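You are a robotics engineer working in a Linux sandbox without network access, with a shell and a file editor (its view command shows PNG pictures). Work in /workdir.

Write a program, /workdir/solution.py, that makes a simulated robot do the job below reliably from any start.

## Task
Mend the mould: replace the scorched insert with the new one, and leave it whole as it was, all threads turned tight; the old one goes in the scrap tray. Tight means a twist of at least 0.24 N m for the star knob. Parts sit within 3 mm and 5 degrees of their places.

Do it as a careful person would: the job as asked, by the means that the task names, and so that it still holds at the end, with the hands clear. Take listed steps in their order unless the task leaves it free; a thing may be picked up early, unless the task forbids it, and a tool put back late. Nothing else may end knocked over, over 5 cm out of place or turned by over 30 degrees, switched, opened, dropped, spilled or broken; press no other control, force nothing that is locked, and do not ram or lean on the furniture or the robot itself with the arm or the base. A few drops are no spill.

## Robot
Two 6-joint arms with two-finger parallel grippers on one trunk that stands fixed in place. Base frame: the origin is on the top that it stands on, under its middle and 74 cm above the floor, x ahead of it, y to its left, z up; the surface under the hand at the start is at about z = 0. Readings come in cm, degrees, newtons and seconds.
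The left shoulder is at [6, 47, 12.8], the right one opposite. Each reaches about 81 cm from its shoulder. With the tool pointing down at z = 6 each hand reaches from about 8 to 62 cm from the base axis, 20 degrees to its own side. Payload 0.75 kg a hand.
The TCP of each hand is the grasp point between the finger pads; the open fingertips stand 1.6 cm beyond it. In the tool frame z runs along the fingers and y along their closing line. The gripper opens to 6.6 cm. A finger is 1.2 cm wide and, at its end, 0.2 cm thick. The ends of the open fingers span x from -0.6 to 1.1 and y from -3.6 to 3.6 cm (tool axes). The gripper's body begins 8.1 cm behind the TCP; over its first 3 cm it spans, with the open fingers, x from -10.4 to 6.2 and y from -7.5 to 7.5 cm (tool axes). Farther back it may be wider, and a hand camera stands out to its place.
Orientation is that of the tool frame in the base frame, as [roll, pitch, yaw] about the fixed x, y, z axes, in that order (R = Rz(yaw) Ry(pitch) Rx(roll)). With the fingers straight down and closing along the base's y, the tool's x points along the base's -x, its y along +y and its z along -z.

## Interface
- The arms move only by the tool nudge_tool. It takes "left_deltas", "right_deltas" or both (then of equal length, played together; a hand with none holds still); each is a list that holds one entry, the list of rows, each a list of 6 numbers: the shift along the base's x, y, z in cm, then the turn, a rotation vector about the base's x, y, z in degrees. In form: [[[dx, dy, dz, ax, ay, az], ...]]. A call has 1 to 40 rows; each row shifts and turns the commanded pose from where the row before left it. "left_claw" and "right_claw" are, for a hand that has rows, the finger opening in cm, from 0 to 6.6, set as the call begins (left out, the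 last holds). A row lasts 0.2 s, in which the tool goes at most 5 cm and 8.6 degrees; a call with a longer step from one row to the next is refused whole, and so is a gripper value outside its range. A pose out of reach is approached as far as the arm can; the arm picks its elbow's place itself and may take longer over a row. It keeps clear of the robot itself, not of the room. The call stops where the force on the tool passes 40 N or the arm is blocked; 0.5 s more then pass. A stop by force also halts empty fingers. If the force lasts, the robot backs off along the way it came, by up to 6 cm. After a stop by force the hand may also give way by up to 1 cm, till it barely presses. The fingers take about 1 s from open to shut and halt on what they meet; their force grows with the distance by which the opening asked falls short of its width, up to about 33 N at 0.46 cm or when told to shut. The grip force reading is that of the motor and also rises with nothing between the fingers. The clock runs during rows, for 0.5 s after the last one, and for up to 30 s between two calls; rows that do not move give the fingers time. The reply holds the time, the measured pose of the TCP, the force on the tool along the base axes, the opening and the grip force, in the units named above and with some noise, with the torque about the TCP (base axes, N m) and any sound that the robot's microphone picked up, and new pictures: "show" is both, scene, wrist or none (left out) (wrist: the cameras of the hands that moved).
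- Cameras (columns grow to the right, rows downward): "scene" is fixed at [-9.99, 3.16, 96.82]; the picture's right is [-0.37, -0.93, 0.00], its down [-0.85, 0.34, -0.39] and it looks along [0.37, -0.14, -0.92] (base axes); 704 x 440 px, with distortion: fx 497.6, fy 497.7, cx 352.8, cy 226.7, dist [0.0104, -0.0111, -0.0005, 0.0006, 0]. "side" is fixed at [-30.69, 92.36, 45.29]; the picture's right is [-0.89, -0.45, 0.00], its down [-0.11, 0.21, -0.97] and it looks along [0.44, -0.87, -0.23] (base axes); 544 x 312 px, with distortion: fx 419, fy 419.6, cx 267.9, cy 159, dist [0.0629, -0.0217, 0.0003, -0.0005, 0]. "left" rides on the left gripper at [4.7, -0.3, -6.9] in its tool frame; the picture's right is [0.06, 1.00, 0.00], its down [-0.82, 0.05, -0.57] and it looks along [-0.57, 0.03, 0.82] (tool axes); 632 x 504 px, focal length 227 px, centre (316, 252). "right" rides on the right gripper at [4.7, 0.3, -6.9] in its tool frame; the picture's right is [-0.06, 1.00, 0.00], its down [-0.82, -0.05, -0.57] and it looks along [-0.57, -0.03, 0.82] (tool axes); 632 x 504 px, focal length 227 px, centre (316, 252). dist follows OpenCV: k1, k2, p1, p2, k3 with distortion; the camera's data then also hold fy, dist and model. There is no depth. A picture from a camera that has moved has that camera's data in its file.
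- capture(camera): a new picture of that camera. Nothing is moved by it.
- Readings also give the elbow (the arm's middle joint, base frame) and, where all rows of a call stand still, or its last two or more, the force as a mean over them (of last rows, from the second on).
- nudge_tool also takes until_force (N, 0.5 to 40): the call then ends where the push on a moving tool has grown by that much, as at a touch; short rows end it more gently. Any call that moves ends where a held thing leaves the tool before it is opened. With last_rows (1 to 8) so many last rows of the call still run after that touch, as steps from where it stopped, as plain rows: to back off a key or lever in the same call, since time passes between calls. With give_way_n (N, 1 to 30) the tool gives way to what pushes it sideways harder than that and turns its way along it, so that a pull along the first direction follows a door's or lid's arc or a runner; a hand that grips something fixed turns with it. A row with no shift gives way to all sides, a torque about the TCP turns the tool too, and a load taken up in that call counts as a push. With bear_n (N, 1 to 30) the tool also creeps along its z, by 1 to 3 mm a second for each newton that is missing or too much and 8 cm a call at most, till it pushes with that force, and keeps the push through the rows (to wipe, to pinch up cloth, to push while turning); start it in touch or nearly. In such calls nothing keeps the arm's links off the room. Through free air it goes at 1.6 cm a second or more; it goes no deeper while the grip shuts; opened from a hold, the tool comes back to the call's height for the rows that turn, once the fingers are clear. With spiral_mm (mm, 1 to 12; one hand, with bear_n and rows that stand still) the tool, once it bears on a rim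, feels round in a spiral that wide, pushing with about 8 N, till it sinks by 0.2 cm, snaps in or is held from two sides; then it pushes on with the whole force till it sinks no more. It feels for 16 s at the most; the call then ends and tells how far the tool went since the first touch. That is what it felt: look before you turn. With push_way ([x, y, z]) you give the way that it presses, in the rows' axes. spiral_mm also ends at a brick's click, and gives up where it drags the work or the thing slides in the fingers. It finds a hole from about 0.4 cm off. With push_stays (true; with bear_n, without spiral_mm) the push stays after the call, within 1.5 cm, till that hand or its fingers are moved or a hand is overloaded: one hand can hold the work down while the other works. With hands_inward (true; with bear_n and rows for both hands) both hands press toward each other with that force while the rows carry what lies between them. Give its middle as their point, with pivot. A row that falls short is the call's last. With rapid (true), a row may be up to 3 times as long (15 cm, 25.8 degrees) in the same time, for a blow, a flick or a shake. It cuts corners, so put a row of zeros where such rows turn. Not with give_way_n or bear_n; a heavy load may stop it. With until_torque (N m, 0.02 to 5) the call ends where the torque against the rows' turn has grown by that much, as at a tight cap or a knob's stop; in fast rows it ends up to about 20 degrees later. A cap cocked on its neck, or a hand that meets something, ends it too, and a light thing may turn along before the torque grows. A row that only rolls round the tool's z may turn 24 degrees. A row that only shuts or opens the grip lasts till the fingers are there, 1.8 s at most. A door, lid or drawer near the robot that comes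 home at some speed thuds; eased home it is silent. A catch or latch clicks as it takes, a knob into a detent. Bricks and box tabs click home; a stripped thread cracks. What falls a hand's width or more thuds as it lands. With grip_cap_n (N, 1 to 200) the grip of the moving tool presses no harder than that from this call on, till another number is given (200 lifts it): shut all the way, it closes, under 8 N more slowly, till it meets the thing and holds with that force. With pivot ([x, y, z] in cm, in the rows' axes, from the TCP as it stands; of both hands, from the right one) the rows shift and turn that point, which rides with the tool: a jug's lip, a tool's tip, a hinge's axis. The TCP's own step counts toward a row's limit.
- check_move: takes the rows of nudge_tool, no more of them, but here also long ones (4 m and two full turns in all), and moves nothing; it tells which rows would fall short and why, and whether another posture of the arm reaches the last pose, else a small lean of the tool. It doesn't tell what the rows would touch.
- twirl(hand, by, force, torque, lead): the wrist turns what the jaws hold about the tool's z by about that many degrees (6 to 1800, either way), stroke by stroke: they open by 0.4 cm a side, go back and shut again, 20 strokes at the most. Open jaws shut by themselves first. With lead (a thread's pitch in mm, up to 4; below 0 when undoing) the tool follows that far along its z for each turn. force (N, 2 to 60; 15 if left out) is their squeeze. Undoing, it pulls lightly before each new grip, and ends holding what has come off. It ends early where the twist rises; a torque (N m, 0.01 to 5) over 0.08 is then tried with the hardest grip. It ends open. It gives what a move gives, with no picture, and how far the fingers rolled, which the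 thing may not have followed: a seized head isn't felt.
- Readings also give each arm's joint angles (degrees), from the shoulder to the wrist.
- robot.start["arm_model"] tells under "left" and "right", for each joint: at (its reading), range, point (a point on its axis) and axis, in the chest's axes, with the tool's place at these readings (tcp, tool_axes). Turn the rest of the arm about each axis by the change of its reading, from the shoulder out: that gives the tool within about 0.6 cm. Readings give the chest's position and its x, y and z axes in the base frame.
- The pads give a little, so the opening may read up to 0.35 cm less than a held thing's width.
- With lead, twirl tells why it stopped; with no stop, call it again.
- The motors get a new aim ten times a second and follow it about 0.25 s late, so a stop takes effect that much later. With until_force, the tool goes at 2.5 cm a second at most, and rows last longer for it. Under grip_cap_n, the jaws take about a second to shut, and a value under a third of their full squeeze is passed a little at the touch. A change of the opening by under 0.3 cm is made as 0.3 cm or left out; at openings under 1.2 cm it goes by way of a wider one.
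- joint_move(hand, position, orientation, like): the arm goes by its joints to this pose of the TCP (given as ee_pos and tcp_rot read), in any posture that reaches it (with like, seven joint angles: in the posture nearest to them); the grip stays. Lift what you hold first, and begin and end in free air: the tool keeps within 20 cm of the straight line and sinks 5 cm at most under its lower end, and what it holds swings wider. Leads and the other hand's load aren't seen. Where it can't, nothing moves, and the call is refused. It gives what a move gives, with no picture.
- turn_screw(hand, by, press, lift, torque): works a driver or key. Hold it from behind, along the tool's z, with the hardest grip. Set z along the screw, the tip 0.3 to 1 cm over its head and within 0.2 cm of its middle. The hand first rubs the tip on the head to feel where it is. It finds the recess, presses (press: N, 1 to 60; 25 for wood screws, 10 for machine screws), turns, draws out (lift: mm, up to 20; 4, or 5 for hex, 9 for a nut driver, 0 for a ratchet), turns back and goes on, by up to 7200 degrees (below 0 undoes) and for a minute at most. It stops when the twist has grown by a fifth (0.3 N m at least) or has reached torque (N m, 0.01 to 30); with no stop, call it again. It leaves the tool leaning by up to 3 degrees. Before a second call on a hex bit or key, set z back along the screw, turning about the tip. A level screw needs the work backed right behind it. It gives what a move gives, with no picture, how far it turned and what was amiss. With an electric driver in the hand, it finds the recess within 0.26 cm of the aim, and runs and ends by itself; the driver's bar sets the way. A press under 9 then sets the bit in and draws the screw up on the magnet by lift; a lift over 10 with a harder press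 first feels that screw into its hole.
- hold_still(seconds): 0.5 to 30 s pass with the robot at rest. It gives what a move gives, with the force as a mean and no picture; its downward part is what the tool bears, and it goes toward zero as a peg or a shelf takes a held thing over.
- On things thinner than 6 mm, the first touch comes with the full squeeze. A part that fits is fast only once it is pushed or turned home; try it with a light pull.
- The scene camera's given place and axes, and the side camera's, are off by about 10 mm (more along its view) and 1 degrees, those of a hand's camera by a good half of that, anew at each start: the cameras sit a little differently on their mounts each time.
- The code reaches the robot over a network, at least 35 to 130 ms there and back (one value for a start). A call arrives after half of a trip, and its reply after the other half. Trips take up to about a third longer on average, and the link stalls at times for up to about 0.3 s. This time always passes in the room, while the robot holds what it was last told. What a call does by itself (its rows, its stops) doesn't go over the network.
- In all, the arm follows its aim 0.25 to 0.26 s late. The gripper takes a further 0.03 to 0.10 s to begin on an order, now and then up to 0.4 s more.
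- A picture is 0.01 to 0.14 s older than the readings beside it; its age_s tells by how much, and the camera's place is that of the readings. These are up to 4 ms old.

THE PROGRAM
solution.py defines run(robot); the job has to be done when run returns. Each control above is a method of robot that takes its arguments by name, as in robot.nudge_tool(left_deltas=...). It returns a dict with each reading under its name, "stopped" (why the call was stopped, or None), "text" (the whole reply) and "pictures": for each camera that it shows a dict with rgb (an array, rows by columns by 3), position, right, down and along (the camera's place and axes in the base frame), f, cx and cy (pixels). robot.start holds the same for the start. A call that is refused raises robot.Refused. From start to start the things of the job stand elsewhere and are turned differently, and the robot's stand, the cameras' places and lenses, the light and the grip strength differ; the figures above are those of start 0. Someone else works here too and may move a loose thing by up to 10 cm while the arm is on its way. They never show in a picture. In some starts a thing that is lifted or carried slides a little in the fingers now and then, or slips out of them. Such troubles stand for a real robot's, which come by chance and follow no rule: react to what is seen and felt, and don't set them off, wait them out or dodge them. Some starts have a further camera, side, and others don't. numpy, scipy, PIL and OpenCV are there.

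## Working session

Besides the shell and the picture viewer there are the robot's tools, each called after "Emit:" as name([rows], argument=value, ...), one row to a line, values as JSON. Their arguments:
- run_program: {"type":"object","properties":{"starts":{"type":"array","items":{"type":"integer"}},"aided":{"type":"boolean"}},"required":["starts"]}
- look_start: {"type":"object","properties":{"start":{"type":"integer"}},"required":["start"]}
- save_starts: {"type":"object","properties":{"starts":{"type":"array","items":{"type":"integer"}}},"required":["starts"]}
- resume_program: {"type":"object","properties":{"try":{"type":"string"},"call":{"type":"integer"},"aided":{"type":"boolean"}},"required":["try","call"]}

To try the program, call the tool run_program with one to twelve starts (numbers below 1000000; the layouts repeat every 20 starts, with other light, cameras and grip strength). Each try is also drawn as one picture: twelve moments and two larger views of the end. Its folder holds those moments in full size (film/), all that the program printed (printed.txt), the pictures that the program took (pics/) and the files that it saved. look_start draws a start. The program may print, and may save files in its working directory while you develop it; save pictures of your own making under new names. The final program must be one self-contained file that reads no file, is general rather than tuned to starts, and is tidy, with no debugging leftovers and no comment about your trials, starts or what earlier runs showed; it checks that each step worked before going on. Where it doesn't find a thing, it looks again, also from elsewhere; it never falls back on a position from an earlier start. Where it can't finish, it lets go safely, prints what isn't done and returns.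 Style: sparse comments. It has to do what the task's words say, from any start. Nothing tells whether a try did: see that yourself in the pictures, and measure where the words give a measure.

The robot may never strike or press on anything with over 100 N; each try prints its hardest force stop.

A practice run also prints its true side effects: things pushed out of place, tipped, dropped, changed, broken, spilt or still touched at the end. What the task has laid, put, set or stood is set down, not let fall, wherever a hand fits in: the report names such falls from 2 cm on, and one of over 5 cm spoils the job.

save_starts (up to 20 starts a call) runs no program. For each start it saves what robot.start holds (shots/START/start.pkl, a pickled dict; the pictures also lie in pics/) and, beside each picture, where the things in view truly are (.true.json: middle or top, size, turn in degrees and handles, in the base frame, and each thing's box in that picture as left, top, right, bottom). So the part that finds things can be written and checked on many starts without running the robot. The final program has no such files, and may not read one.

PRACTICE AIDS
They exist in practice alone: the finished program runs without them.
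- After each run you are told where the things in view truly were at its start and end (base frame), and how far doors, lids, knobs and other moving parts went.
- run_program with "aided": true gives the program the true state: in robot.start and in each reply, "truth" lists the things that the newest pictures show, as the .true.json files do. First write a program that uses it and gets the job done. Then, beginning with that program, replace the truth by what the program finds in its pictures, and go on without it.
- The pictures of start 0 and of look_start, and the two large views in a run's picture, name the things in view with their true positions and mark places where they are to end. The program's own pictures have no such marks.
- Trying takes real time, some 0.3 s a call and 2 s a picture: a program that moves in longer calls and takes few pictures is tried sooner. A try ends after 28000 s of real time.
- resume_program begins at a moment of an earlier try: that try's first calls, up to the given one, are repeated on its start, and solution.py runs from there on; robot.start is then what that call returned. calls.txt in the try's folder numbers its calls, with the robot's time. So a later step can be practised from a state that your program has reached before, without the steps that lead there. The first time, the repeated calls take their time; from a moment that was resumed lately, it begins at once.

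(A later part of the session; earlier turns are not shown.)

Emit:
run_program(starts=[61,62,63,64,65,66,67,68,69,70,71,72], aided=true)

```text
start 61: the program ran to its end; ended at 338 s after 180 calls; force stops 0; side effects: mould plate is still touched; picture: runs/020_start61/film.png
truly, at the start (base frame, cm): insert middle [19.8, -20.0, 1.2], turned 106.0 degrees; mould top plate middle [21.0, -6.0, 5.6], turned -90.0 degrees; star knob middle [21.0, 1.4, 6.3], turned -90.0 degrees; star knob middle [21.0, -13.4, 6.3], turned -90.0 degrees; scrap tray top [25.5, -34.6, 0.4], turned 9.0 degrees; stock box middle [56.5, 44.6, 7.5], turned -92.0 degrees; stock box middle [56.5, 45.0, 2.5], turned -85.0 degrees; scrap tray middle [25.5, -34.6, 1.4], turned 9.0 degrees; stock jar middle [56.8, -49.0, 5.5], turned 130.0 degrees; stock jar middle [58.0, -59.0, 5.5], turned 90.0 degrees
truly, at the end (base frame, cm): insert middle [19.8, -20.0, 1.2], turned 106.0 degrees; mould top plate middle [21.0, -5.8, 8.5], turned -89.0 degrees; star knob middle [21.4, 10.4, 1.2], turned -89.0 degrees; star knob middle [11.1, -18.0, 1.2], turned -152.0 degrees; scrap tray top [25.5, -34.6, 0.4], turned 9.0 degrees; mould bolster middle [21.2, -5.7, 3.1], turned -89.0 degrees; leaflet middle [41.9, -1.4, 13.3], turned -95.0 degrees; scrap tray middle [25.5, -34.6, 1.4], turned 9.0 degrees; stock box middle [56.5, 44.6, 7.5], turned -92.0 degrees; stock box middle [56.5, 45.0, 2.5], turned -85.0 degrees

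start 62: the program ran to its end; ended at 999 s after 648 calls; force stops 1, the hardest at 40 N; side effects: none; picture: runs/020_start62/film.png
truly, at the start (base frame, cm): insert middle [8.1, 5.8, 1.2], turned -127.0 degrees; mould top plate middle [26.0, 4.0, 5.6], turned -90.0 degrees; star knob middle [26.0, 11.4, 6.3], turned -90.0 degrees; star knob middle [26.0, -3.4, 6.3], turned -90.0 degrees; scrap tray top [26.9, -15.0, 0.4], turned -71.0 degrees; leaflet middle [49.1, 9.4, 13.3], turned -96.0 degrees; scrap tray middle [26.9, -15.0, 1.4], turned -71.0 degrees; mould bolster middle [26.0, 4.0, 3.1], turned -90.0 degrees; stock jar middle [61.8, -39.0, 5.5], turned 130.0 degrees
truly, at the end (base frame, cm): insert middle [26.0, 3.2, 2.6], turned 92.0 degrees; mould top plate middle [26.0, 4.6, 5.6], turned -88.0 degrees; star knob middle [25.7, 12.0, 6.4], turned -21.0 degrees; star knob middle [26.2, -2.8, 6.3], turned 128.0 degrees; scorched insert middle [26.9, -14.8, 1.6], turned -71.0 degrees; scrap tray top [26.9, -15.0, 0.4], turned -71.0 degrees; scrap tray middle [26.9, -15.0, 1.4], turned -71.0 degrees; mould bolster middle [26.0, 4.6, 3.1], turned -88.0 degrees; leaflet middle [49.1, 9.4, 13.3], turned -96.0 degrees

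start 63: the program ran to its end; ended at 333 s after 171 calls; force stops 0; side effects: none; picture: runs/020_start63/film.png
truly, at the start (base frame, cm): insert middle [21.0, 19.9, 1.2], turned -179.0 degrees; mould top plate middle [16.0, 4.0, 5.6], turned -90.0 degrees; star knob middle [16.0, 11.4, 6.3], turned -90.0 degrees; star knob middle [16.0, -3.4, 6.3], turned -90.0 degrees; scrap tray top [10.5, -19.9, 0.4], turned -84.0 degrees; leaflet middle [37.7, 14.4, 13.3], turned -94.0 degrees; mould bolster middle [16.0, 4.0, 3.1], turned -90.0 degrees; scrap tray middle [10.5, -19.9, 1.4], turned -84.0 degrees; stock jar middle [51.8, -39.0, 5.5], turned 130.0 degrees
truly, at the end (base frame, cm): insert middle [21.0, 19.9, 1.2], turned -179.0 degrees; mould top plate middle [16.0, 4.1, 5.6], turned -90.0 degrees; star knob middle [13.8, 20.1, 1.2], turned -91.0 degrees; star knob middle [19.9, -11.3, 1.2], turned -150.0 degrees; scrap tray top [10.5, -19.9, 0.4], turned -84.0 degrees; mould bolster middle [16.1, 4.0, 3.1], turned -90.0 degrees; leaflet middle [37.7, 14.4, 13.3], turned -94.0 degrees; scrap tray middle [10.5, -19.9, 1.4], turned -84.0 degrees; stock jar middle [51.8, -39.0, 5.5], turned 130.0 degrees; stock jar middle [53.0, -49.0, 5.5], turned 90.0 degrees

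start 64: the program ran to its end; ended at 911 s after 574 calls; force stops 0; side effects: none; picture: runs/020_start64/film.png
truly, at the start (base frame, cm): insert middle [9.0, -25.2, 1.2], turned 131.0 degrees; mould top plate middle [16.0, 4.0, 5.6], turned -90.0 degrees; star knob middle [16.0, 11.4, 6.3], turned -90.0 degrees; star knob middle [16.0, -3.4, 6.3], turned -90.0 degrees; scrap tray top [22.5, -15.6, 0.4], turned -147.0 degrees; leaflet middle [47.6, 2.4, 13.3], turned -89.0 degrees; scrap tray middle [22.5, -15.6, 1.4], turned -147.0 degrees; stock jar middle [51.8, -39.0, 5.5], turned 130.0 degrees; mould bolster middle [16.0, 4.0, 3.1], turned -90.0 degrees; stock jar middle [53.0, -49.0, 5.5], turned 90.0 degrees
truly, at the end (base frame, cm): insert middle [16.0, 2.7, 2.6], turned -90.0 degrees; mould top plate middle [16.1, 4.0, 5.6], turned -90.0 degrees; star knob middle [16.1, 11.5, 6.4], turned -16.0 degrees; star knob middle [16.0, -3.3, 6.3], turned 165.0 degrees; scorched insert middle [22.6, -15.5, 1.6], turned -147.0 degrees; scrap tray top [22.5, -15.6, 0.4], turned -147.0 degrees; scrap tray middle [22.5, -15.6, 1.4], turned -147.0 degrees; mould bolster middle [16.0, 4.1, 3.1], turned -90.0 degrees; stock jar middle [51.8, -39.0, 5.5], turned 130.0 degrees; stock box middle [51.5, 54.6, 7.5], turned -92.0 degrees; stock box middle [51.5, 55.0, 2.5], turned -85.0 degrees; leaflet middle [47.6, 2.4, 13.3], turned -89.0 degrees

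start 65: the program ran to its end; ended at 910 s after 587 calls; force stops 0; side effects: none; picture: runs/020_start65/film.png
truly, at the start (base frame, cm): insert middle [18.2, -10.9, 1.2], turned -13.0 degrees; mould top plate middle [31.0, -6.0, 5.6], turned -90.0 degrees; star knob middle [31.0, 1.4, 6.3], turned -90.0 degrees; star knob middle [31.0, -13.4, 6.3], turned -90.0 degrees; scrap tray top [26.4, -24.5, 0.4], turned -61.0 degrees; mould bolster middle [31.0, -6.0, 3.1], turned -90.0 degrees; scrap tray middle [26.4, -24.5, 1.4], turned -61.0 degrees; leaflet middle [61.2, -2.2, 13.3], turned -84.0 degrees
truly, at the end (base frame, cm): insert middle [31.1, -7.5, 2.6], turned 90.0 degrees; mould top plate middle [31.1, -6.2, 5.6], turned -90.0 degrees; star knob middle [31.1, 1.3, 6.4], turned -64.0 degrees; star knob middle [31.1, -13.5, 6.3], turned 35.0 degrees; scorched insert middle [26.5, -24.6, 1.6], turned -60.0 degrees; scrap tray top [26.4, -24.5, 0.4], turned -61.0 degrees; scrap tray middle [26.4, -24.5, 1.4], turned -61.0 degrees; mould bolster middle [31.1, -6.1, 3.1], turned -90.0 degrees

start 66: the program ran to its end; ended at 932 s after 592 calls; force stops 0; side effects: none; picture: runs/020_start66/film.png
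truly, at the start (base frame, cm): insert middle [14.7, 5.6, 1.2], turned 55.0 degrees; mould top plate middle [26.0, 4.0, 5.6], turned -90.0 degrees; star knob middle [26.0, 11.4, 6.3], turned -90.0 degrees; star knob middle [26.0, -3.4, 6.3], turned -90.0 degrees; scrap tray top [28.5, -15.7, 0.4], turned -56.0 degrees; mould bolster middle [26.0, 4.0, 3.1], turned -90.0 degrees; scrap tray middle [28.5, -15.7, 1.4], turned -56.0 degrees; leaflet middle [50.8, -2.3, 13.3], turned -90.0 degrees; stock jar middle [61.8, -39.0, 5.5], turned 130.0 degrees
truly, at the end (base frame, cm): insert middle [25.8, 2.5, 2.6], turned -90.0 degrees; mould top plate middle [25.8, 3.8, 5.6], turned -90.0 degrees; star knob middle [25.8, 11.2, 6.4], turned 86.0 degrees; star knob middle [25.8, -3.6, 6.3], turned 50.0 degrees; scorched insert middle [28.2, -15.7, 1.6], turned -57.0 degrees; scrap tray top [28.5, -15.7, 0.4], turned -56.0 degrees; scrap tray middle [28.5, -15.7, 1.4], turned -56.0 degrees; mould bolster middle [25.8, 3.8, 3.1], turned -90.0 degrees

start 67: the program ran to its end; ended at 881 s after 583 calls; force stops 0; side effects: none; picture: runs/020_start67/film.png
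truly, at the start (base frame, cm): insert middle [15.7, -5.0, 1.2], turned -132.0 degrees; mould top plate middle [26.0, -1.0, 5.6], turned -90.0 degrees; star knob middle [26.0, 6.4, 6.3], turned -90.0 degrees; star knob middle [26.0, -8.4, 6.3], turned -90.0 degrees; scrap tray top [17.2, -26.5, 0.4], turned -173.0 degrees; mould bolster middle [26.0, -1.0, 3.1], turned -90.0 degrees; leaflet middle [47.1, -13.2, 13.3], turned -90.0 degrees; scrap tray middle [17.2, -26.5, 1.4], turned -173.0 degrees; stock jar middle [61.8, -44.0, 5.5], turned 130.0 degrees
truly, at the end (base frame, cm): insert middle [26.1, -2.3, 2.6], turned -89.0 degrees; mould top plate middle [26.2, -0.9, 5.6], turned -90.0 degrees; star knob middle [26.1, 6.5, 6.3], turned 173.0 degrees; star knob middle [26.1, -8.3, 6.3], turned 51.0 degrees; scorched insert middle [16.9, -26.3, 1.6], turned -173.0 degrees; scrap tray top [17.2, -26.5, 0.4], turned -173.0 degrees; scrap tray middle [17.2, -26.5, 1.4], turned -173.0 degrees; leaflet middle [47.1, -13.2, 13.3], turned -90.0 degrees; mould bolster middle [26.1, -0.9, 3.1], turned -90.0 degrees

start 68: the program ran to its end; ended at 356 s after 186 calls; force stops 0; side effects: none; picture: runs/020_start68/film.png
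truly, at the start (base frame, cm): insert middle [20.3, -20.6, 1.2], turned 114.0 degrees; mould top plate middle [31.0, -1.0, 5.6], turned -90.0 degrees; star knob middle [31.0, 6.4, 6.3], turned -90.0 degrees; star knob middle [31.0, -8.4, 6.3], turned -90.0 degrees; scrap tray top [36.0, -27.7, 0.4], turned 85.0 degrees; mould bolster middle [31.0, -1.0, 3.1], turned -90.0 degrees; scrap tray middle [36.0, -27.7, 1.4], turned 85.0 degrees; leaflet middle [58.7, 0.4, 13.3], turned -93.0 degrees
truly, at the end (base frame, cm): insert middle [31.1, 3.1, 2.6], turned -90.0 degrees; insert middle [31.0, 0.3, 2.6], turned -90.0 degrees; insert middle [20.3, -20.6, 1.2], turned 114.0 degrees; insert middle [31.0, -5.3, 2.6], turned -90.0 degrees; mould top plate middle [18.1, -0.8, 1.8], turned -89.0 degrees; star knob middle [30.7, 13.9, 1.2], turned -90.0 degrees; star knob middle [29.1, -15.8, 1.2], turned -150.0 degrees; scrap tray top [36.0, -27.7, 0.4], turned 85.0 degrees; mould bolster middle [31.0, -1.1, 3.1], turned -90.0 degrees; scrap tray middle [36.0, -27.7, 1.4], turned 85.0 degrees; leaflet middle [58.7, 0.4, 13.3], turned -93.0 degrees

start 69: the program ran to its end; ended at 871 s after 565 calls; force stops 0; side effects: none; picture: runs/020_start69/film.png
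truly, at the start (base frame, cm): insert middle [11.1, -10.3, 1.2], turned 147.0 degrees; mould top plate middle [21.0, -1.0, 5.6], turned -90.0 degrees; star knob middle [21.0, 6.4, 6.3], turned -90.0 degrees; star knob middle [21.0, -8.4, 6.3], turned -90.0 degrees; scrap tray top [7.0, -21.2, 0.4], turned 16.0 degrees; mould bolster middle [21.0, -1.0, 3.1], turned -90.0 degrees; leaflet middle [48.0, -12.9, 13.3], turned -87.0 degrees; scrap tray middle [7.0, -21.2, 1.4], turned 16.0 degrees; stock jar middle [56.8, -44.0, 5.5], turned 130.0 degrees
truly, at the end (base frame, cm): insert middle [21.3, -1.9, 2.6], turned -89.0 degrees; mould top plate middle [21.3, -0.4, 5.6], turned -89.0 degrees; star knob middle [21.1, 6.9, 6.4], turned -2.0 degrees; star knob middle [21.4, -7.9, 6.3], turned 45.0 degrees; scorched insert middle [7.0, -21.3, 1.6], turned -163.0 degrees; scrap tray top [7.0, -21.2, 0.4], turned 16.0 degrees; scrap tray middle [7.0, -21.2, 1.4], turned 16.0 degrees; leaflet middle [48.0, -12.9, 13.3], turned -87.0 degrees; mould bolster middle [21.2, -0.5, 3.1], turned -89.0 degrees; stock jar middle [56.8, -44.0, 5.5], turned 130.0 degrees; stock box middle [56.5, 49.6, 7.5], turned -92.0 degrees; stock box middle [56.5, 50.0, 2.5], turned -85.0 degrees

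start 70: the program ran to its end; ended at 388 s after 208 calls; force stops 0; side effects: none; picture: runs/020_start70/film.png
truly, at the start (base frame, cm): insert middle [12.7, -4.1, 1.2], turned 80.0 degrees; mould top plate middle [26.0, 4.0, 5.6], turned -90.0 degrees; star knob middle [26.0, 11.4, 6.3], turned -90.0 degrees; star knob middle [26.0, -3.4, 6.3], turned -90.0 degrees; scrap tray top [26.4, -24.4, 0.4], turned -166.0 degrees; mould bolster middle [26.0, 4.0, 3.1], turned -90.0 degrees; scrap tray middle [26.4, -24.4, 1.4], turned -166.0 degrees; leaflet middle [55.2, -5.1, 13.3], turned -86.0 degrees; stock jar middle [61.8, -39.0, 5.5], turned 130.0 degrees
truly, at the end (base frame, cm): insert middle [26.0, 8.3, 2.6], turned -90.0 degrees; insert middle [26.0, 5.5, 2.6], turned -90.0 degrees; insert middle [12.7, -4.1, 1.2], turned 80.0 degrees; insert middle [26.0, -0.2, 2.6], turned -90.0 degrees; mould top plate middle [13.6, 11.0, 1.8], turned -89.0 degrees; star knob middle [25.9, 19.9, 1.2], turned -89.0 degrees; star knob middle [25.9, -11.7, 1.2], turned -149.0 degrees; scorched insert middle [26.1, 2.7, 3.8], turned -97.0 degrees; mould bolster middle [26.0, 4.1, 3.1], turned -90.0 degrees; scrap tray middle [26.4, -24.4, 1.4], turned -166.0 degrees; leaflet middle [55.2, -5.1, 13.3], turned -86.0 degrees

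start 71: the program ran to its end; ended at 935 s after 585 calls; force stops 0; side effects: none; picture: runs/020_start71/film.png
truly, at the start (base frame, cm): insert middle [26.0, 8.2, 2.6], turned -90.0 degrees; insert middle [26.0, 5.4, 2.6], turned -90.0 degrees; insert middle [13.6, 5.6, 1.2], turned -156.0 degrees; insert middle [26.0, -0.2, 2.6], turned -90.0 degrees; mould top plate middle [26.0, 4.0, 5.6], turned -90.0 degrees; star knob middle [26.0, 11.4, 6.3], turned -90.0 degrees; star knob middle [26.0, -3.4, 6.3], turned -90.0 degrees; scorched insert middle [26.0, 2.6, 2.6], turned -90.0 degrees; scrap tray top [26.6, -27.4, 0.4], turned 78.0 degrees; leaflet middle [52.5, -7.3, 13.3], turned -103.0 degrees; mould bolster middle [26.0, 4.0, 3.1], turned -90.0 degrees; scrap tray middle [26.6, -27.4, 1.4], turned 78.0 degrees; stock jar middle [61.8, -39.0, 5.5], turned 130.0 degrees
truly, at the end (base frame, cm): insert middle [26.1, 8.1, 2.6], turned -90.0 degrees; insert middle [26.1, 5.3, 2.6], turned -90.0 degrees; insert middle [26.1, 2.5, 2.6], turned 90.0 degrees; insert middle [26.1, -0.3, 2.6], turned -90.0 degrees; mould top plate middle [26.1, 3.8, 5.6], turned -90.0 degrees; star knob middle [26.1, 11.3, 6.3], turned -16.0 degrees; star knob middle [26.0, -3.5, 6.3], turned 14.0 degrees; scorched insert middle [26.7, -27.7, 1.6], turned -103.0 degrees; scrap tray top [26.6, -27.4, 0.4], turned 78.0 degrees; scrap tray middle [26.6, -27.4, 1.4], turned 78.0 degrees; mould bolster middle [26.1, 3.9, 3.1], turned -90.0 degrees; leaflet middle [52.5, -7.3, 13.3], turned -103.0 degrees

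start 72: the program ran to its end; ended at 918 s after 616 calls; force stops 0; side effects: none; picture: runs/020_start72/film.png
truly, at the start (base frame, cm): insert middle [26.0, 8.2, 2.6], turned -90.0 degrees; insert middle [26.0, 5.4, 2.6], turned -90.0 degrees; insert middle [16.2, -2.3, 1.2], turned -114.0 degrees; insert middle [26.0, -0.2, 2.6], turned -90.0 degrees; mould top plate middle [26.0, 4.0, 5.6], turned -90.0 degrees; star knob middle [26.0, 11.4, 6.3], turned -90.0 degrees; star knob middle [26.0, -3.4, 6.3], turned -90.0 degrees; scorched insert middle [26.0, 2.6, 2.6], turned -90.0 degrees; scrap tray top [25.2, -17.7, 0.4], turned -77.0 degrees; leaflet middle [49.4, 9.2, 13.3], turned -82.0 degrees; scrap tray middle [25.2, -17.7, 1.4], turned -77.0 degrees; mould bolster middle [26.0, 4.0, 3.1], turned -90.0 degrees; stock jar middle [61.8, -39.0, 5.5], turned 130.0 degrees; stock jar middle [63.0, -49.0, 5.5], turned 90.0 degrees
truly, at the end (base frame, cm): insert middle [26.1, 8.4, 2.6], turned -89.0 degrees; insert middle [26.1, 5.6, 2.6], turned -89.0 degrees; insert middle [26.2, 2.9, 2.6], turned 91.0 degrees; insert middle [26.2, 0.1, 2.6], turned -89.0 degrees; mould top plate middle [26.2, 4.3, 5.6], turned -89.0 degrees; star knob middle [26.1, 11.7, 6.4], turned 112.0 degrees; star knob middle [26.3, -3.1, 6.3], turned 72.0 degrees; scorched insert middle [25.1, -17.6, 1.6], turned -77.0 degrees; scrap tray top [25.2, -17.7, 0.4], turned -77.0 degrees; scrap tray middle [25.2, -17.7, 1.4], turned -77.0 degrees; mould bolster middle [26.2, 4.3, 3.1], turned -89.0 degrees; leaflet middle [49.4, 9.2, 13.3], turned -82.0 degrees
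```

```bash
cd /workdir; for s in 61 63 68 70; do echo "== $s"; grep -v '^  *File\|^    [a-z(~^]\|^     *[~^]' runs/020_start$s/log.txt | tail -24 | cut -c1-200; done
```

```text
== 61
 155   309 lower star knob 0.19 0
 159   313 sight right star knob [ 11.   -17.39   0.14  -0.    -0.38 178.97] 0.59 96
      true-fit [-0.02 -0.27 -0.09] true [11.1, -18.0, 1.2] yaw -152.00 tilt 0 fit tilt 0.25 mould [21.2 -5.7] 1.00
 159   313 ===== 3 open_mould real 449.82
 160   314 travel right [ 10.79 -17.56   5.19] [21.18 -5.45 13.6 ] yaw 0.50 z 7.87 0 [ 7.87 10.43  8.89 11.6 ]
 162   318 locate right [-0.   -0.74  0.29 -0.43  4.91 -5.1 ] change [-0.05 -0.15  0.18 -0.2   0.22  0.68] 0.62 405
 164   320 locate right [ 0.05 -0.73  0.24 -0.46  4.71 -5.47] change [ 0.05  0.02 -0.05 -0.03 -0.2  -0.37] 0.64 408
 164   320 settled right 0 [-0.26  0.11  0.11  0.15  0.17  0.77]
 166   322 locate right [ 0.09 -0.73  0.22 -0.55  4.66 -5.75] change [ 0.04 -0.01 -0.02 -0.09 -0.06 -0.27] 0.60 391
 169   325 settled right 3 [ 0.03 -0.07 -0.    0.17  0.02 -0.06]
 171   327   feel right 1 [-0.05 -0.03  0.3   0.1  -0.1   0.  ] z 7.69 res 2.02 F [-0.11 -0.84 -9.34]
 172   328   feel right 1 [-0.03 -0.01  0.25  0.1   0.    0.  ] z 7.94 res 3.04 F [  0.22  -0.21 -10.13]
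 173   330   feel right 1 [-0.02 -0.07  0.18  0.09  0.   -0.1 ] z 8.17 res 2.85 F [ 0.35 -0.19 -9.92]
 174   331   feel right 1 [-0.04 -0.08  0.14  0.09  0.   -0.1 ] z 8.43 res 2.94 F [  0.07  -0.58 -10.17]
 175   332   feel right 1 [-0.08 -0.09  0.14  0.09  0.   -0.1 ] z 8.73 res 2.70 F [ 0.32 -0.47 -9.87]
 176   333   feel right 1 [-0.08 -0.11  0.12  0.09  0.   -0.1 ] z 9.01 res 2.61 F [-0.11 -0.55 -9.86]
 177   334   feel right 1 [-0.06 -0.09  0.14  0.08 -0.   -0.2 ] z 9.33 res 2.79 F [ -0.12  -0.62 -10.07]
 178   336   feel right 1 [-0.08 -0.12  0.11  0.08 -0.   -0.2 ] z 9.60 res 2.85 F [ -0.16  -0.37 -10.05]
 179   337   feel right 1 [-0.07 -0.14  0.15  0.08 -0.   -0.2 ] z 9.94 res 2.61 F [-0.29 -0.47 -9.87]
 180   338 inspect right top plate [-0.01 -0.01  3.29] [-0.26  0.23  0.11] 0.64 280
      true-fit [-0.13 -0.03 -0.06] true [21.0, -5.8, 8.5] yaw -89.00 tilt 0 fit tilt 0.31 mould [21.2 -5.7] 1.00
 180   338 FAILED Traceback (most recent call last):
core.Trouble: there is no room for the top plate

== 63
      true-fit [ 0.05  0.07 -0.06] true [20.0, -11.4, 2.7] yaw -159.00 tilt 1 fit tilt 0.53 mould [16.1  4. ] -0.00
 149   304 settled right 1 [ 0.03 -0.02  0.04  0.06  0.21 -0.14]
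 150   305   feel right -1 [-0.05 -0.01  0.04  0.17 -0.12  0.2 ] z 2.72 res 0.05 F [0.56 0.72 2.45]
 151   306   feel right -1 [-0.04  0.02  0.06  0.17 -0.12  0.2 ] z 2.54 res 0.43 F [0.89 0.88 2.9 ]
 152   308   feel right -1 [-0.05  0.07  0.11  0.17 -0.12  0.2 ] z 2.39 res 7.53 F [ 0.59 -0.09  9.74]
 152   308 lower star knob 0.07 0
 156   312 sight right star knob [  20.    -11.41    0.02   -0.06    0.01 -179.79] 0.52 99
      true-fit [ 0.07 -0.01  0.03] true [19.9, -11.3, 1.2] yaw -150.00 tilt 0 fit tilt 0.04 mould [16.1  4. ] -0.00
 156   312 ===== 3 open_mould real 451.45
 157   313 travel right [ 19.97 -11.27   5.58] [ 18. -33.  20.] yaw 30.00 z 5.58 0 [5.58 6.08 6.58 7.08]
 158   316 travel left [18.1  33.1  20.51] [16.29  3.89 13.6 ] yaw -0.07 z 13.60 0 [13.6 14.1 14.6 15.1]
 160   320 locate left [ 0.05 -0.33 -0.31 -0.17 -0.8   3.45] change [-0.11 -0.27 -0.07  0.17 -0.23 -0.14] 0.48 392
 162   322 locate left [ 0.12 -0.29 -0.29 -0.16 -0.62  3.4 ] change [ 0.07  0.04  0.02  0.02  0.18 -0.05] 0.48 377
 162   322 settled left 0 [-0.05  0.08 -0.19  0.13 -0.07  0.12]
 164   324 locate left [ 0.1  -0.26 -0.24 -0.25 -0.84  3.41] change [-0.02  0.03  0.05 -0.09 -0.21  0.01] 0.52 362
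 165   326 settled left 1 [ 0.02 -0.06  0.09 -0.28 -0.05 -0.18]
 167   328   feel left 1 [ 0.    0.03  0.22 -0.1   0.1   0.1 ] z 7.51 res 3.89 F [  0.19  -1.79 -10.11]
 168   329   feel left 1 [ 0.01  0.04  0.22 -0.1   0.1   0.1 ] z 7.81 res 4.63 F [  0.17  -1.76 -10.85]
 169   330   feel left 1 [ 0.01  0.01  0.17 -0.    0.1   0.1 ] z 8.06 res 4.31 F [ -0.04  -1.83 -10.52]
 170   332   feel left 1 [ 0.03  0.01  0.4  -0.4  -0.    0.1 ] z 8.59 res 1.83 F [ 0.64 -3.7  -7.29]
 171   333 stopped stopped in row 3 (left hand): the held thing left the tool; the commanded pose is now the measured one
 171   333 FAILED Traceback (most recent call last):
core.Trouble: the top plate slipped out of the fingers

== 68
 164   324 travel right [ 29.2  -15.74   5.67] [ 18. -33.  20.] yaw 30.00 z 5.67 0 [5.67 6.17 6.67 7.17]
 165   327 travel left [17.88 33.37 20.06] [31.08 -1.18 13.6 ] yaw -0.47 z 13.60 0 [13.6 14.1 14.6 15.1]
 167   331 locate left [-0.07  0.33 -0.12 -0.82  3.11  0.33] change [ 0.04  0.01  0.05  0.61  0.12 -1.19] 0.58 399
 169   334 locate left [-0.09  0.3  -0.11 -0.84  2.99  0.81] change [-0.02 -0.03  0.01 -0.03 -0.12  0.47] 0.60 323
 169   334 settled left 0 [ 0.07  0.02  0.36 -0.32 -0.17 -0.2 ]
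 171   336 locate left [-0.02  0.33 -0.15 -0.95  3.01  1.1 ] change [ 0.06  0.03 -0.04 -0.11  0.03  0.29] 0.56 355
 173   338 settled left 2 [-0.02  0.    0.06  0.21  0.1   0.1 ]
 175   341   feel left 1 [-0.02  0.04 -0.22  0.2  -0.1   0.  ] z 7.08 res 1.29 F [ 1.08 -1.69 -7.38]
 176   342   feel left 1 [-0.01  0.03 -0.2   0.2  -0.    0.  ] z 7.40 res 2.30 F [ 0.01  1.57 -9.29]
 177   343   feel left 1 [ 0.    0.03 -0.3   0.3  -0.    0.  ] z 7.60 res 4.33 F [  1.22  -0.43 -10.69]
 178   344   feel left 1 [ 0.    0.04 -0.48  0.3  -0.    0.  ] z 7.72 res 5.48 F [  1.78  -2.38 -11.29]
 179   345   feel left 1 [ 0.01  0.06 -0.47  0.31 -0.    0.1 ] z 8.03 res 5.29 F [  1.28  -2.06 -11.22]
 180   346   feel left 1 [-0.06  0.14 -0.39  0.59  0.19 -0.2 ] z 8.41 res 2.67 F [-0.16  0.31 -9.39]
 181   348   feel left 1 [-0.07  0.14 -0.5   0.7   0.19 -0.1 ] z 8.60 res 3.57 F [  0.39   0.21 -10.19]
 182   349   feel left 1 [-0.08  0.15 -0.48  0.7   0.19 -0.1 ] z 8.92 res 2.58 F [-0.04  1.1  -9.5 ]
 183   350   feel left 1 [-0.07  0.14 -0.38  0.7   0.09 -0.1 ] z 9.32 res 2.66 F [-0.19  1.64 -9.75]
 184   351   feel left 1 [-0.05  0.09 -0.35  0.6   0.09 -0.1 ] z 9.65 res 2.08 F [-0.87  2.04 -9.39]
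 185   352 inspect left top plate [ 0.04 -0.    3.24] [-0.11  0.64 -0.13] 0.49 252
      true-fit [-0.05  0.01 -0.02] true [30.9, -1.0, 8.3] yaw -91.00 tilt 1 fit tilt 0.94 mould [31.  -1.1] -0.00
 185   352 travel left [31.05 -1.1   9.7 ] [18.5  -0.99  4.74] yaw -0.80 z 10.39 0 [10.39 10.87 11.4  11.9 ]
 186   356 stopped stopped in row 12 (left hand): the held thing left the tool; the commanded pose is now the measured one
 186   356 FAILED Traceback (most recent call last):
core.Trouble: the top plate slipped out of the fingers

== 70
 188   357 travel left [14.08 11.01  5.96] [18. 33. 20.] yaw -30.00 z 6.31 0 [6.31 6.8  7.31 7.81]
 189   360 travel right [ 17.65 -33.39  20.01] [26.25  2.11 13.  ] yaw -0.46 z 13.00 0 [13.  13.5 14.  14.5]
 191   365 locate right [ 0.32  0.29  0.08 -0.52 -1.96 -0.33] change [ 0.11  0.02  0.1  -0.17  0.2  -0.74] 0.65 639
 191   365 shine [3.32 3.34 2.26 3.37]
 191   365 ===== 5 scrap real 502.41
 192   366 travel right [26.36  2.25 12.94] [26.24  2.71 10.85] yaw 89.54 z 10.85 0 [10.85 11.35 11.85 12.35]
 194   370 locate right [ 0.3   0.29  0.09 -0.6  -1.93 -0.26] change [-0.02 -0.    0.01 -0.08  0.02  0.08] 0.60 609
 196   372 locate right [ 0.27  0.31  0.07 -0.62 -2.    0.02] change [-0.03  0.02 -0.02 -0.02 -0.06  0.28] 0.55 557
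 196   372 settled right 0 [-0.    0.02  0.01  0.11  0.3  -0.29]
 198   375 locate right [ 0.23  0.32  0.06 -0.63 -2.    0.19] change [-0.04  0.01 -0.01 -0.02  0.    0.16] 0.54 512
 199   376 settled right 1 [-0.   -0.05 -0.12 -0.09 -0.1   0.14]
 201   379   feel right 1 [ 0.01  0.    0.   -0.2   0.    0.09] z 4.75 res 1.58 F [-0.4   0.36 -4.44]
 202   380   feel right 1 [ 0.02  0.01 -0.25 -0.1   0.   -0.  ] z 4.80 res 2.78 F [ 2.55  6.83 -4.06]
 203   381   feel right 1 [ 0.   -0.01 -0.4  -0.2   0.1  -0.11] z 4.95 res 4.40 F [ 0.38  3.31 -6.58]
 204   382   feel right 1 [ 0.    0.02 -0.36 -0.2   0.1  -0.11] z 5.29 res 4.33 F [ 0.14  2.48 -6.69]
 205   383   feel right 1 [ 0.04  0.09 -0.17 -0.2   0.1  -0.01] z 5.78 res 2.45 F [ 0.01  0.3  -5.28]
 206   385   feel right 1 [ 0.03  0.05 -0.21 -0.2   0.1  -0.11] z 6.04 res 2.98 F [ 1.2   3.04 -5.08]
 207   385 inspect right scorched insert [0.01 0.01 3.07] [-0.09 -0.12 -0.29] 0.49 131
      true-fit [ 0.08 -0.09 -0.  ] true [26.1, 2.7, 4.2] yaw -90.00 tilt 0 fit tilt 0.40 mould [26.   4.1] -0.00
 207   385 travel right [26.28  2.81  6.08] [ 26.33 -24.24  11.07] yaw 13.50 z 10.13 0 [10.13 10.62 11.13 11.63]
 208   388 stopped stopped in row 5 (right hand): the held thing left the tool; the commanded pose is now the measured one
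 208   388 FAILED Traceback (most recent call last):
core.Trouble: the scorched insert slipped out of the fingers
```

```bash
cd /workdir; cat > dev/rep.py <<'E'
import sys,re,glob,numpy as np
def nums(s): return [float(x) for x in re.findall(r'-?\d+\.?\d*(?:e-?\d+)?',s)]
for d in sorted(sum((glob.glob('/workdir/runs/%s*'%a) for a in sys.argv[1:]),[])):
    L=open(d+'/log.txt').read().split('\n');print('==',d.split('/')[-1],[l for l in L if l][-1][:90]);last=None
    for l in L:
        w=l.split()
        if len(w)<3: continue
        k=w[2];show=False
        if k in('stopped','unsettled','find','spiral','bad','sync','trouble','lost','found','right'): show=True
        if k=='inspect':
            a=nums(l[l.index('['):]);key=tuple(w[3:5])
            if last and last[0]==key and int(w[0])-last[2]<25 and (np.abs(np.array(a[:5])-last[1][:5])/[.15,.15,.2,3,3]).max()>1: show=True
            if a[6]<.3 or abs(a[4])>4: show=True
            last=key,np.array(a),int(w[0])
        if k=='locate':
            a=nums(l[l.index('change'):])
            if a[6]<.35 or (int(w[0])>36 and (np.abs(a[:6])/[.5,.5,.3,1.5,1.5,2]).max()>1): show=True
        if k=='sight' and float(w[-2])<.35: show=True
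        if k=='lower' and abs(float(w[-2])-float(w[-1]))>.3: show=True
        if k=='measure':
            a=nums(l[l.index('['):])
            if (np.abs(a[:6])/[.15,.15,.2,3,3,3]).max()>1 or a[6]<.35: show=True
        if show: print(l[:170])
E
python3 dev/rep.py 020
```

```text
== 020_start61 core.Trouble: there is no room for the top plate
== 020_start62  648   999 DONE 1189.16
 241   431 inspect left insert [-1.16 -0.04  3.03] [  0.36 -21.17  -0.  ] 0.36 108
 243   434 inspect left insert [-1.16 -0.04  2.96] [  0.34 -21.84  -0.1 ] 0.48 79
 263   458 inspect left insert [0.07 0.   2.91] [ 0.08  0.92 -0.69] 0.49 131
 285   489 measure insert [-0.   -0.16 -0.21 -2.38 -0.65  0.09] 0.48 115 [0.4835759103298187, 0.2551768124103546]
 298   509 inspect left top plate [ 0.05 -0.    3.77] [ 0.18  0.9  -0.49] 0.47 278
 413   688 stopped stopped in row 12 (right hand): the force on the tool passed its limit at 40 N (the readings are from after the stop); the commanded pose is now the me
== 020_start63 core.Trouble: the top plate slipped out of the fingers
 171   333 stopped stopped in row 3 (left hand): the held thing left the tool; the commanded pose is now the measured one
== 020_start64  574   911 DONE 1072.22
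 300   509 lower top plate 4.90 3.80
== 020_start65  587   910 DONE 1082.11
 246   431 inspect right insert [0.19 0.01 2.77] [  3.29   0.06 179.64] 0.47 131
== 020_start66  592   932 DONE 1097.95
 264   463 lower insert 2.52 1.40
 276   476 lower insert 2.46 1.40
== 020_start67  583   880 DONE 1084.14
 374   605 inspect right star knob [-0.06  0.02  2.64] [  -2.57   -0.48 -178.56] 0.56 70
== 020_start68 core.Trouble: the top plate slipped out of the fingers
 186   356 stopped stopped in row 12 (left hand): the held thing left the tool; the commanded pose is now the measured one
== 020_start69  565   871 DONE 1050.71
 259   441 lower insert 2.55 1.40
== 020_start70 core.Trouble: the scorched insert slipped out of the fingers
 208   388 stopped stopped in row 5 (right hand): the held thing left the tool; the commanded pose is now the measured one
== 020_start71  585   935 DONE 1121.29
 250   453 lower insert 2.58 1.40
 255   459 lower insert 2.55 1.40
 268   473 lower insert 2.75 1.40
 270   479 stopped stopped in row 2 (left hand): it sank and bears again, or is held from two sides; the commanded pose is now the measured one
 270   479 spiral 1.66
 291   507 inspect left top plate [-0.08 -0.    3.82] [0.03 0.24 0.5 ] 0.47 277
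== 020_start72  616   918 DONE 1141.43
```

```bash
cd /workdir; f(){ awk -v a=$2 -v b=$3 '{n=$1+0} /true-fit/{n=p} {p=n} n>=a&&n<=b' runs/$1/log.txt | cut -c1-170; echo; }; f 020_start62 290 305; f 020_start62 404 420;  f 020_start71 243 276; f 020_start71 286 296
```

```text
 290   498 sight left top plate [15.56 16.96  0.   -0.51  0.24  0.05] 0.43 309
      true-fit [-0.12 -0.1  -0.05] true [15.1, 17.2, 1.8] yaw -89.00 tilt 0 fit tilt 0.57 mould [26.   4.1] -0.00
 290   498 settled left 0 [-0.09  0.05 -0.26  0.43  0.09 -0.38]
 292   500 sight left top plate [15.55 16.98  0.03 -0.54  0.44 -0.15] 0.43 287
      true-fit [-0.11 -0.12 -0.08] true [15.1, 17.2, 1.8] yaw -89.00 tilt 0 fit tilt 0.69 mould [26.   4.1] -0.00
 293   501 settled left 1 [ 0.05 -0.02  0.08 -0.03 -0.1   0.22]
 296   504 inspect left top plate [ 0.03 -0.03  3.19] [ 0.82  0.68 -0.16] 0.48 279
      true-fit [-0.09 -0.15 -0.02] true [15.1, 17.3, 3.4] yaw -89.00 tilt 0 fit tilt 0.87 mould [26.   4.1] -0.00
 296   504 travel left [15.54 17.13  4.76] [26.34  3.77 10.79] yaw -0.14 z 10.26 0 [10.26 10.74 11.35 11.74]
 298   509 inspect left top plate [ 0.05 -0.    3.77] [ 0.18  0.9  -0.49] 0.47 278
      true-fit [-0.01 -0.06  0.01] true [26.1, 4.2, 9.0] yaw -90.00 tilt 1 fit tilt 0.35 mould [26.   4.1] -0.00
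 298   509 locate left [ 0.12 -0.12  0.21 -0.89  2.73 -3.49] change [-0.04  0.02 -0.01  0.04  0.05 -0.21] 0.62 79
 300   512 settled left 2 [-0.04 -0.1   0.14 -0.4  -0.25 -0.32]
 301   512 inspect left top plate [ 0.05 -0.    3.78] [ 0.14  0.92 -0.49] 0.47 279
      true-fit [-0.04 -0.09 -0.02] true [26.0, 4.1, 8.2] yaw -89.00 tilt 1 fit tilt 0.52 mould [26.   4.1] -0.00
 301   512 locate left [ 0.12 -0.13  0.22 -0.9   2.73 -3.43] change [-0.   -0.    0.   -0.01 -0.01  0.06] 0.62 77
 305   517 settled left 4 [-0.04 -0.02 -0.04  0.09 -0.07  0.02]

 404   672 started right 2.99 -0.09 [ 1.  -0.9  6.7] 6.04
 405   673   feel right 1 [-0.02  0.06  0.01  0.1  -0.    0.1 ] z 8.54 res 2.74 F [ 0.03 -2.28 -7.17]
 406   674   feel right 1 [-0.02  0.12  0.08  0.2  -0.1   0.1 ] z 8.81 res 0.88 F [-0.58 -1.18 -5.08]
 406   674 travel right [26.39 -3.38  8.81] [26.29 -3.63  9.9 ] yaw 0.01 z 9.35 0 [ 9.35  9.85 10.35 10.85]
 408   679 inspect right star knob [-0.19 -0.03  2.32] [  -0.6    -0.17 -169.38] 0.52 76
      true-fit [ 0.02  0.12 -0.09] true [26.2, -2.7, 9.0] yaw -159.00 tilt 1 fit tilt 0.73 mould [25.9  4.4] 1.00
 408   679 locate right [-0.04 -0.35  0.33  2.35  0.45 -4.22] change [ 0.01  0.    0.01 -0.11  0.26 -0.07] 0.54 316
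 409   680 settled right 1 [-0.03  0.02  0.02 -0.14 -0.06  0.25]
 410   681 inspect right star knob [-0.22 -0.03  2.35] [   0.07   -0.37 -169.3 ] 0.52 74
      true-fit [-0.07  0.13 -0.07] true [26.0, -2.9, 7.6] yaw -149.00 tilt 1 fit tilt 0.45 mould [25.9  4.4] 1.00
 410   681 locate right [-0.12 -0.32  0.29  2.68  0.39 -4.18] change [-0.08  0.03 -0.04  0.33 -0.06  0.04] 0.58 233
 410   681 settled right 0 [ 0.05  0.01  0.12 -0.54  0.47  0.2 ]
 412   685   feel right -1 [ 0.06  0.07  0.13  0.19 -0.13  0.29] z 8.49 res 10.78 F [ 1.44  3.17 13.29]
 412   685 lower star knob 6.14 6.10
 413   688 stopped stopped in row 12 (right hand): the force on the tool passed its limit at 40 N (the readings are from after the stop); the commanded pose is now the me
 413   688 started right 2.99 0.07 [ 0.8 -0.2  3.5] 6.07
 414   690   feel right 1 [ 0.12  0.24  0.87  1.18 -0.78  0.69] z 9.49 res 3.00 F [-0.38 -1.36 -7.25]
 414   690 travel right [26.23 -3.29  9.49] [26.14 -3.58  9.95] yaw 0.01 z 9.49 0 [ 9.49  9.99 10.49 10.99]
 417   692 inspect right star knob [-0.23 -0.02  2.47] [  -0.12   -0.5  -170.82] 0.56 74
      true-fit [-0.09 -0.01 -0.03] true [26.2, -2.6, 9.4] yaw -156.00 tilt 1 fit tilt 1.26 mould [25.9  4.5] 2.00
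 417   692 locate right [-0.08 -0.41  0.34  2.3   0.58 -4.18] change [ 0.04 -0.09  0.05 -0.37  0.19  0.  ] 0.52 269
 419   695 settled right 2 [-0.03  0.01  0.13  0.05  0.09 -0.21]
 420   696 inspect right star knob [-0.24 -0.01  2.49] [   0.41   -0.76 -170.6 ] 0.51 73
      true-fit [-0.09  0.09 -0.  ] true [26.1, -2.8, 7.7] yaw -159.00 tilt 1 fit tilt 0.50 mould [25.9  4.5] 2.00
 420   696 locate right [-0.09 -0.4   0.35  2.3   0.49 -4.28] change [-0.01  0.01  0.02 -0.01 -0.09 -0.1 ] 0.58 245
 420   696 settled right 0 [-0.01 -0.01  0.04 -0.17  0.56  0.11]

 243   445 settled left 1 [ 0.06 -0.13  0.14 -0.3  -0.05  0.08]
 244   446 inspect left insert [-0.02 -0.01  2.82] [ 0.25 -0.39 -0.02] 0.48 132
      true-fit [-0.04  0.03  0.04] true [26.1, 2.8, 5.4] yaw 90.00 tilt 1 fit tilt 0.35 mould [26.2  4. ] -0.00
 244   446 locate left [ 0.36 -0.03  0.18 -0.12  1.33 -0.44] change [-0.    0.03  0.02 -0.02  0.16 -0.1 ] 0.51 296
 245   448 settled left 1 [-0.   -0.02  0.1  -0.01  0.01 -0.18]
 246   448 inspect left insert [-0.01 -0.01  2.83] [ 0.25 -0.26  0.18] 0.44 132
      true-fit [-0.09  0.05  0.04] true [26.1, 2.7, 4.1] yaw 90.00 tilt 1 fit tilt 0.24 mould [26.2  4. ] -0.00
 246   448 locate left [ 0.32 -0.04  0.19 -0.1   1.3  -0.3 ] change [-0.04 -0.01  0.01  0.02 -0.04  0.15] 0.50 307
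 248   451 settled left 2 [ 0.   -0.05  0.05 -0.06 -0.05 -0.12]
 249   452   feel left -1 [-0.04  0.11 -0.1   0.2   0.   -0.  ] z 5.48 res 0.09 F [ 0.78 -2.06  2.15]
 250   453   feel left -1 [-0.01  0.09  0.03  0.2   0.   -0.  ] z 5.41 res 5.71 F [ 0.52 -1.23  7.54]
 250   453 lower insert 2.58 1.40
 251   454   feel left 1 [ 0.07  0.04  0.14 -0.2  -0.1  -0.1 ] z 5.75 res 2.19 F [ 0.27 -1.32 -5.6 ]
 253   457 settled left 2 [ 0.03 -0.03  0.04  0.14  0.05 -0.02]
 254   457 inspect left insert [-0.01 -0.02  2.83] [ 0.31 -0.25  0.28] 0.45 132
      true-fit [0.03 0.09 0.03] true [26.2, 2.7, 4.2] yaw 90.00 tilt 0 fit tilt 0.14 mould [26.2  4. ] -0.00
 254   457 locate left [ 0.33 -0.02  0.16 -0.07  1.28 -0.3 ] change [ 0.01  0.01 -0.03  0.03 -0.02 -0.  ] 0.50 300
 254   457 settled left 0 [ 0.02 -0.02  0.06  0.1   0.01  0.18]
 255   459   feel left -1 [-0.08  0.07 -0.19  0.2   0.1   0.1 ] z 5.38 res 5.99 F [ 1.03 -2.28  8.12]
 255   459 lower insert 2.55 1.40
 256   460   feel left 1 [-0.02 -0.07  0.06 -0.1  -0.2   0.  ] z 5.64 res 1.74 F [-0.18  0.4  -5.61]
 257   462   feel left 1 [-0.01 -0.1   0.08 -0.1  -0.2   0.  ] z 5.86 res 2.22 F [-0.22  0.1  -6.02]
 257   462 settled left 0 [ 0.11  0.01 -0.03  0.    0.11  0.08]
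 258   462 inspect left insert [-0.01 -0.02  2.82] [ 0.36 -0.26  0.12] 0.49 132
      true-fit [-0.    0.04  0.01] true [26.1, 2.6, 4.3] yaw 90.00 tilt 0 fit tilt 0.06 mould [26.2  4. ] -0.00
 258   462 locate left [ 0.35 -0.04  0.16 -0.05  1.31 -0.41] change [ 0.02 -0.01 -0.    0.02  0.03 -0.11] 0.48 305
 267   472 settled left 9 [-0.04  0.05 -0.    0.1   0.23  0.12]
 268   473   feel left -1 [-0.03  0.01 -0.05 -0.2   0.2   0.  ] z 5.58 res 5.02 F [ 0.94 -2.37  7.17]
 268   473 lower insert 2.75 1.40
 270   479 stopped stopped in row 2 (left hand): it sank and bears again, or is held from two sides; the commanded pose is now the measured one
 270   479 spiral 1.66
 275   484 locate left [ 0.36 -0.05  0.16  0.03  1.18 -0.34] change [ 0.01 -0.02  0.    0.08 -0.13  0.07] 0.48 384
 275   484 measure insert [ 0.   -0.11 -0.11 -1.38 -0.03  1.12] 0.48 116 [0.47642114758491516, 0.28276804089546204]
      true-fit [-0.    0.08  0.11] true [26.2, 2.6, 2.6] yaw 91.00 tilt 0 fit tilt 1.38 mould [26.2  4. ] -0.00
 275   484 ===== 7 close_mould real 614.79
 276   486 travel left [26.65  1.6   9.31] [38.    9.49 10.3 ] yaw 0.44 z 9.31 0 [ 9.31  9.81 10.31 10.81]

 286   499 settled left 3 [ 0.07  0.02  0.05  0.16 -0.28 -0.16]
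 289   502 inspect left top plate [-0.09  0.    3.21] [-0.13 -0.23  0.13] 0.47 272
      true-fit [-0.11  0.05 -0.06] true [37.6, 9.8, 3.1] yaw -90.00 tilt 0 fit tilt 0.18 mould [26.2  4. ] -0.00
 289   502 travel left [37.85  9.55  4.53] [26.38  3.72 10.81] yaw 0.52 z 10.27 0 [10.27 10.76 11.29 11.76]
 291   507 inspect left top plate [-0.08 -0.    3.82] [0.03 0.24 0.5 ] 0.47 277
      true-fit [-0.04  0.03  0.03] true [26.0, 4.0, 8.8] yaw -91.00 tilt 0 fit tilt 0.61 mould [26.2  4. ] -0.00
 291   507 locate left [ 0.37 -0.04  0.15  0.06  1.15 -0.29] change [ 0.01  0.02 -0.01  0.03 -0.03  0.05] 0.63 76
 292   508 settled left 1 [-0.   -0.01  0.13  0.15  0.02  0.18]
 293   509 inspect left top plate [-0.08  0.    3.82] [0.01 0.26 0.51] 0.47 277
      true-fit [-0.09 -0.01  0.01] true [26.1, 4.0, 8.2] yaw -90.00 tilt 1 fit tilt 0.14 mould [26.2  4. ] -0.00
 293   509 locate left [ 0.34 -0.04  0.13  0.06  1.15 -0.27] change [-0.03 -0.   -0.02 -0.    0.01  0.02] 0.63 77
 294   510 settled left 1 [ 0.    0.02 -0.1   0.04 -0.01  0.27]
 295   512   feel left -1 [-0.02 -0.04 -0.02 -0.2  -0.1  -0.  ] z 10.20 res -1.17 F [ 1.39 -2.73 -1.53]
 296   513   feel left -1 [-0.01 -0.05  0.04 -0.2  -0.1  -0.  ] z 10.06 res -0.92 F [ 1.61 -2.08 -1.48]
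```

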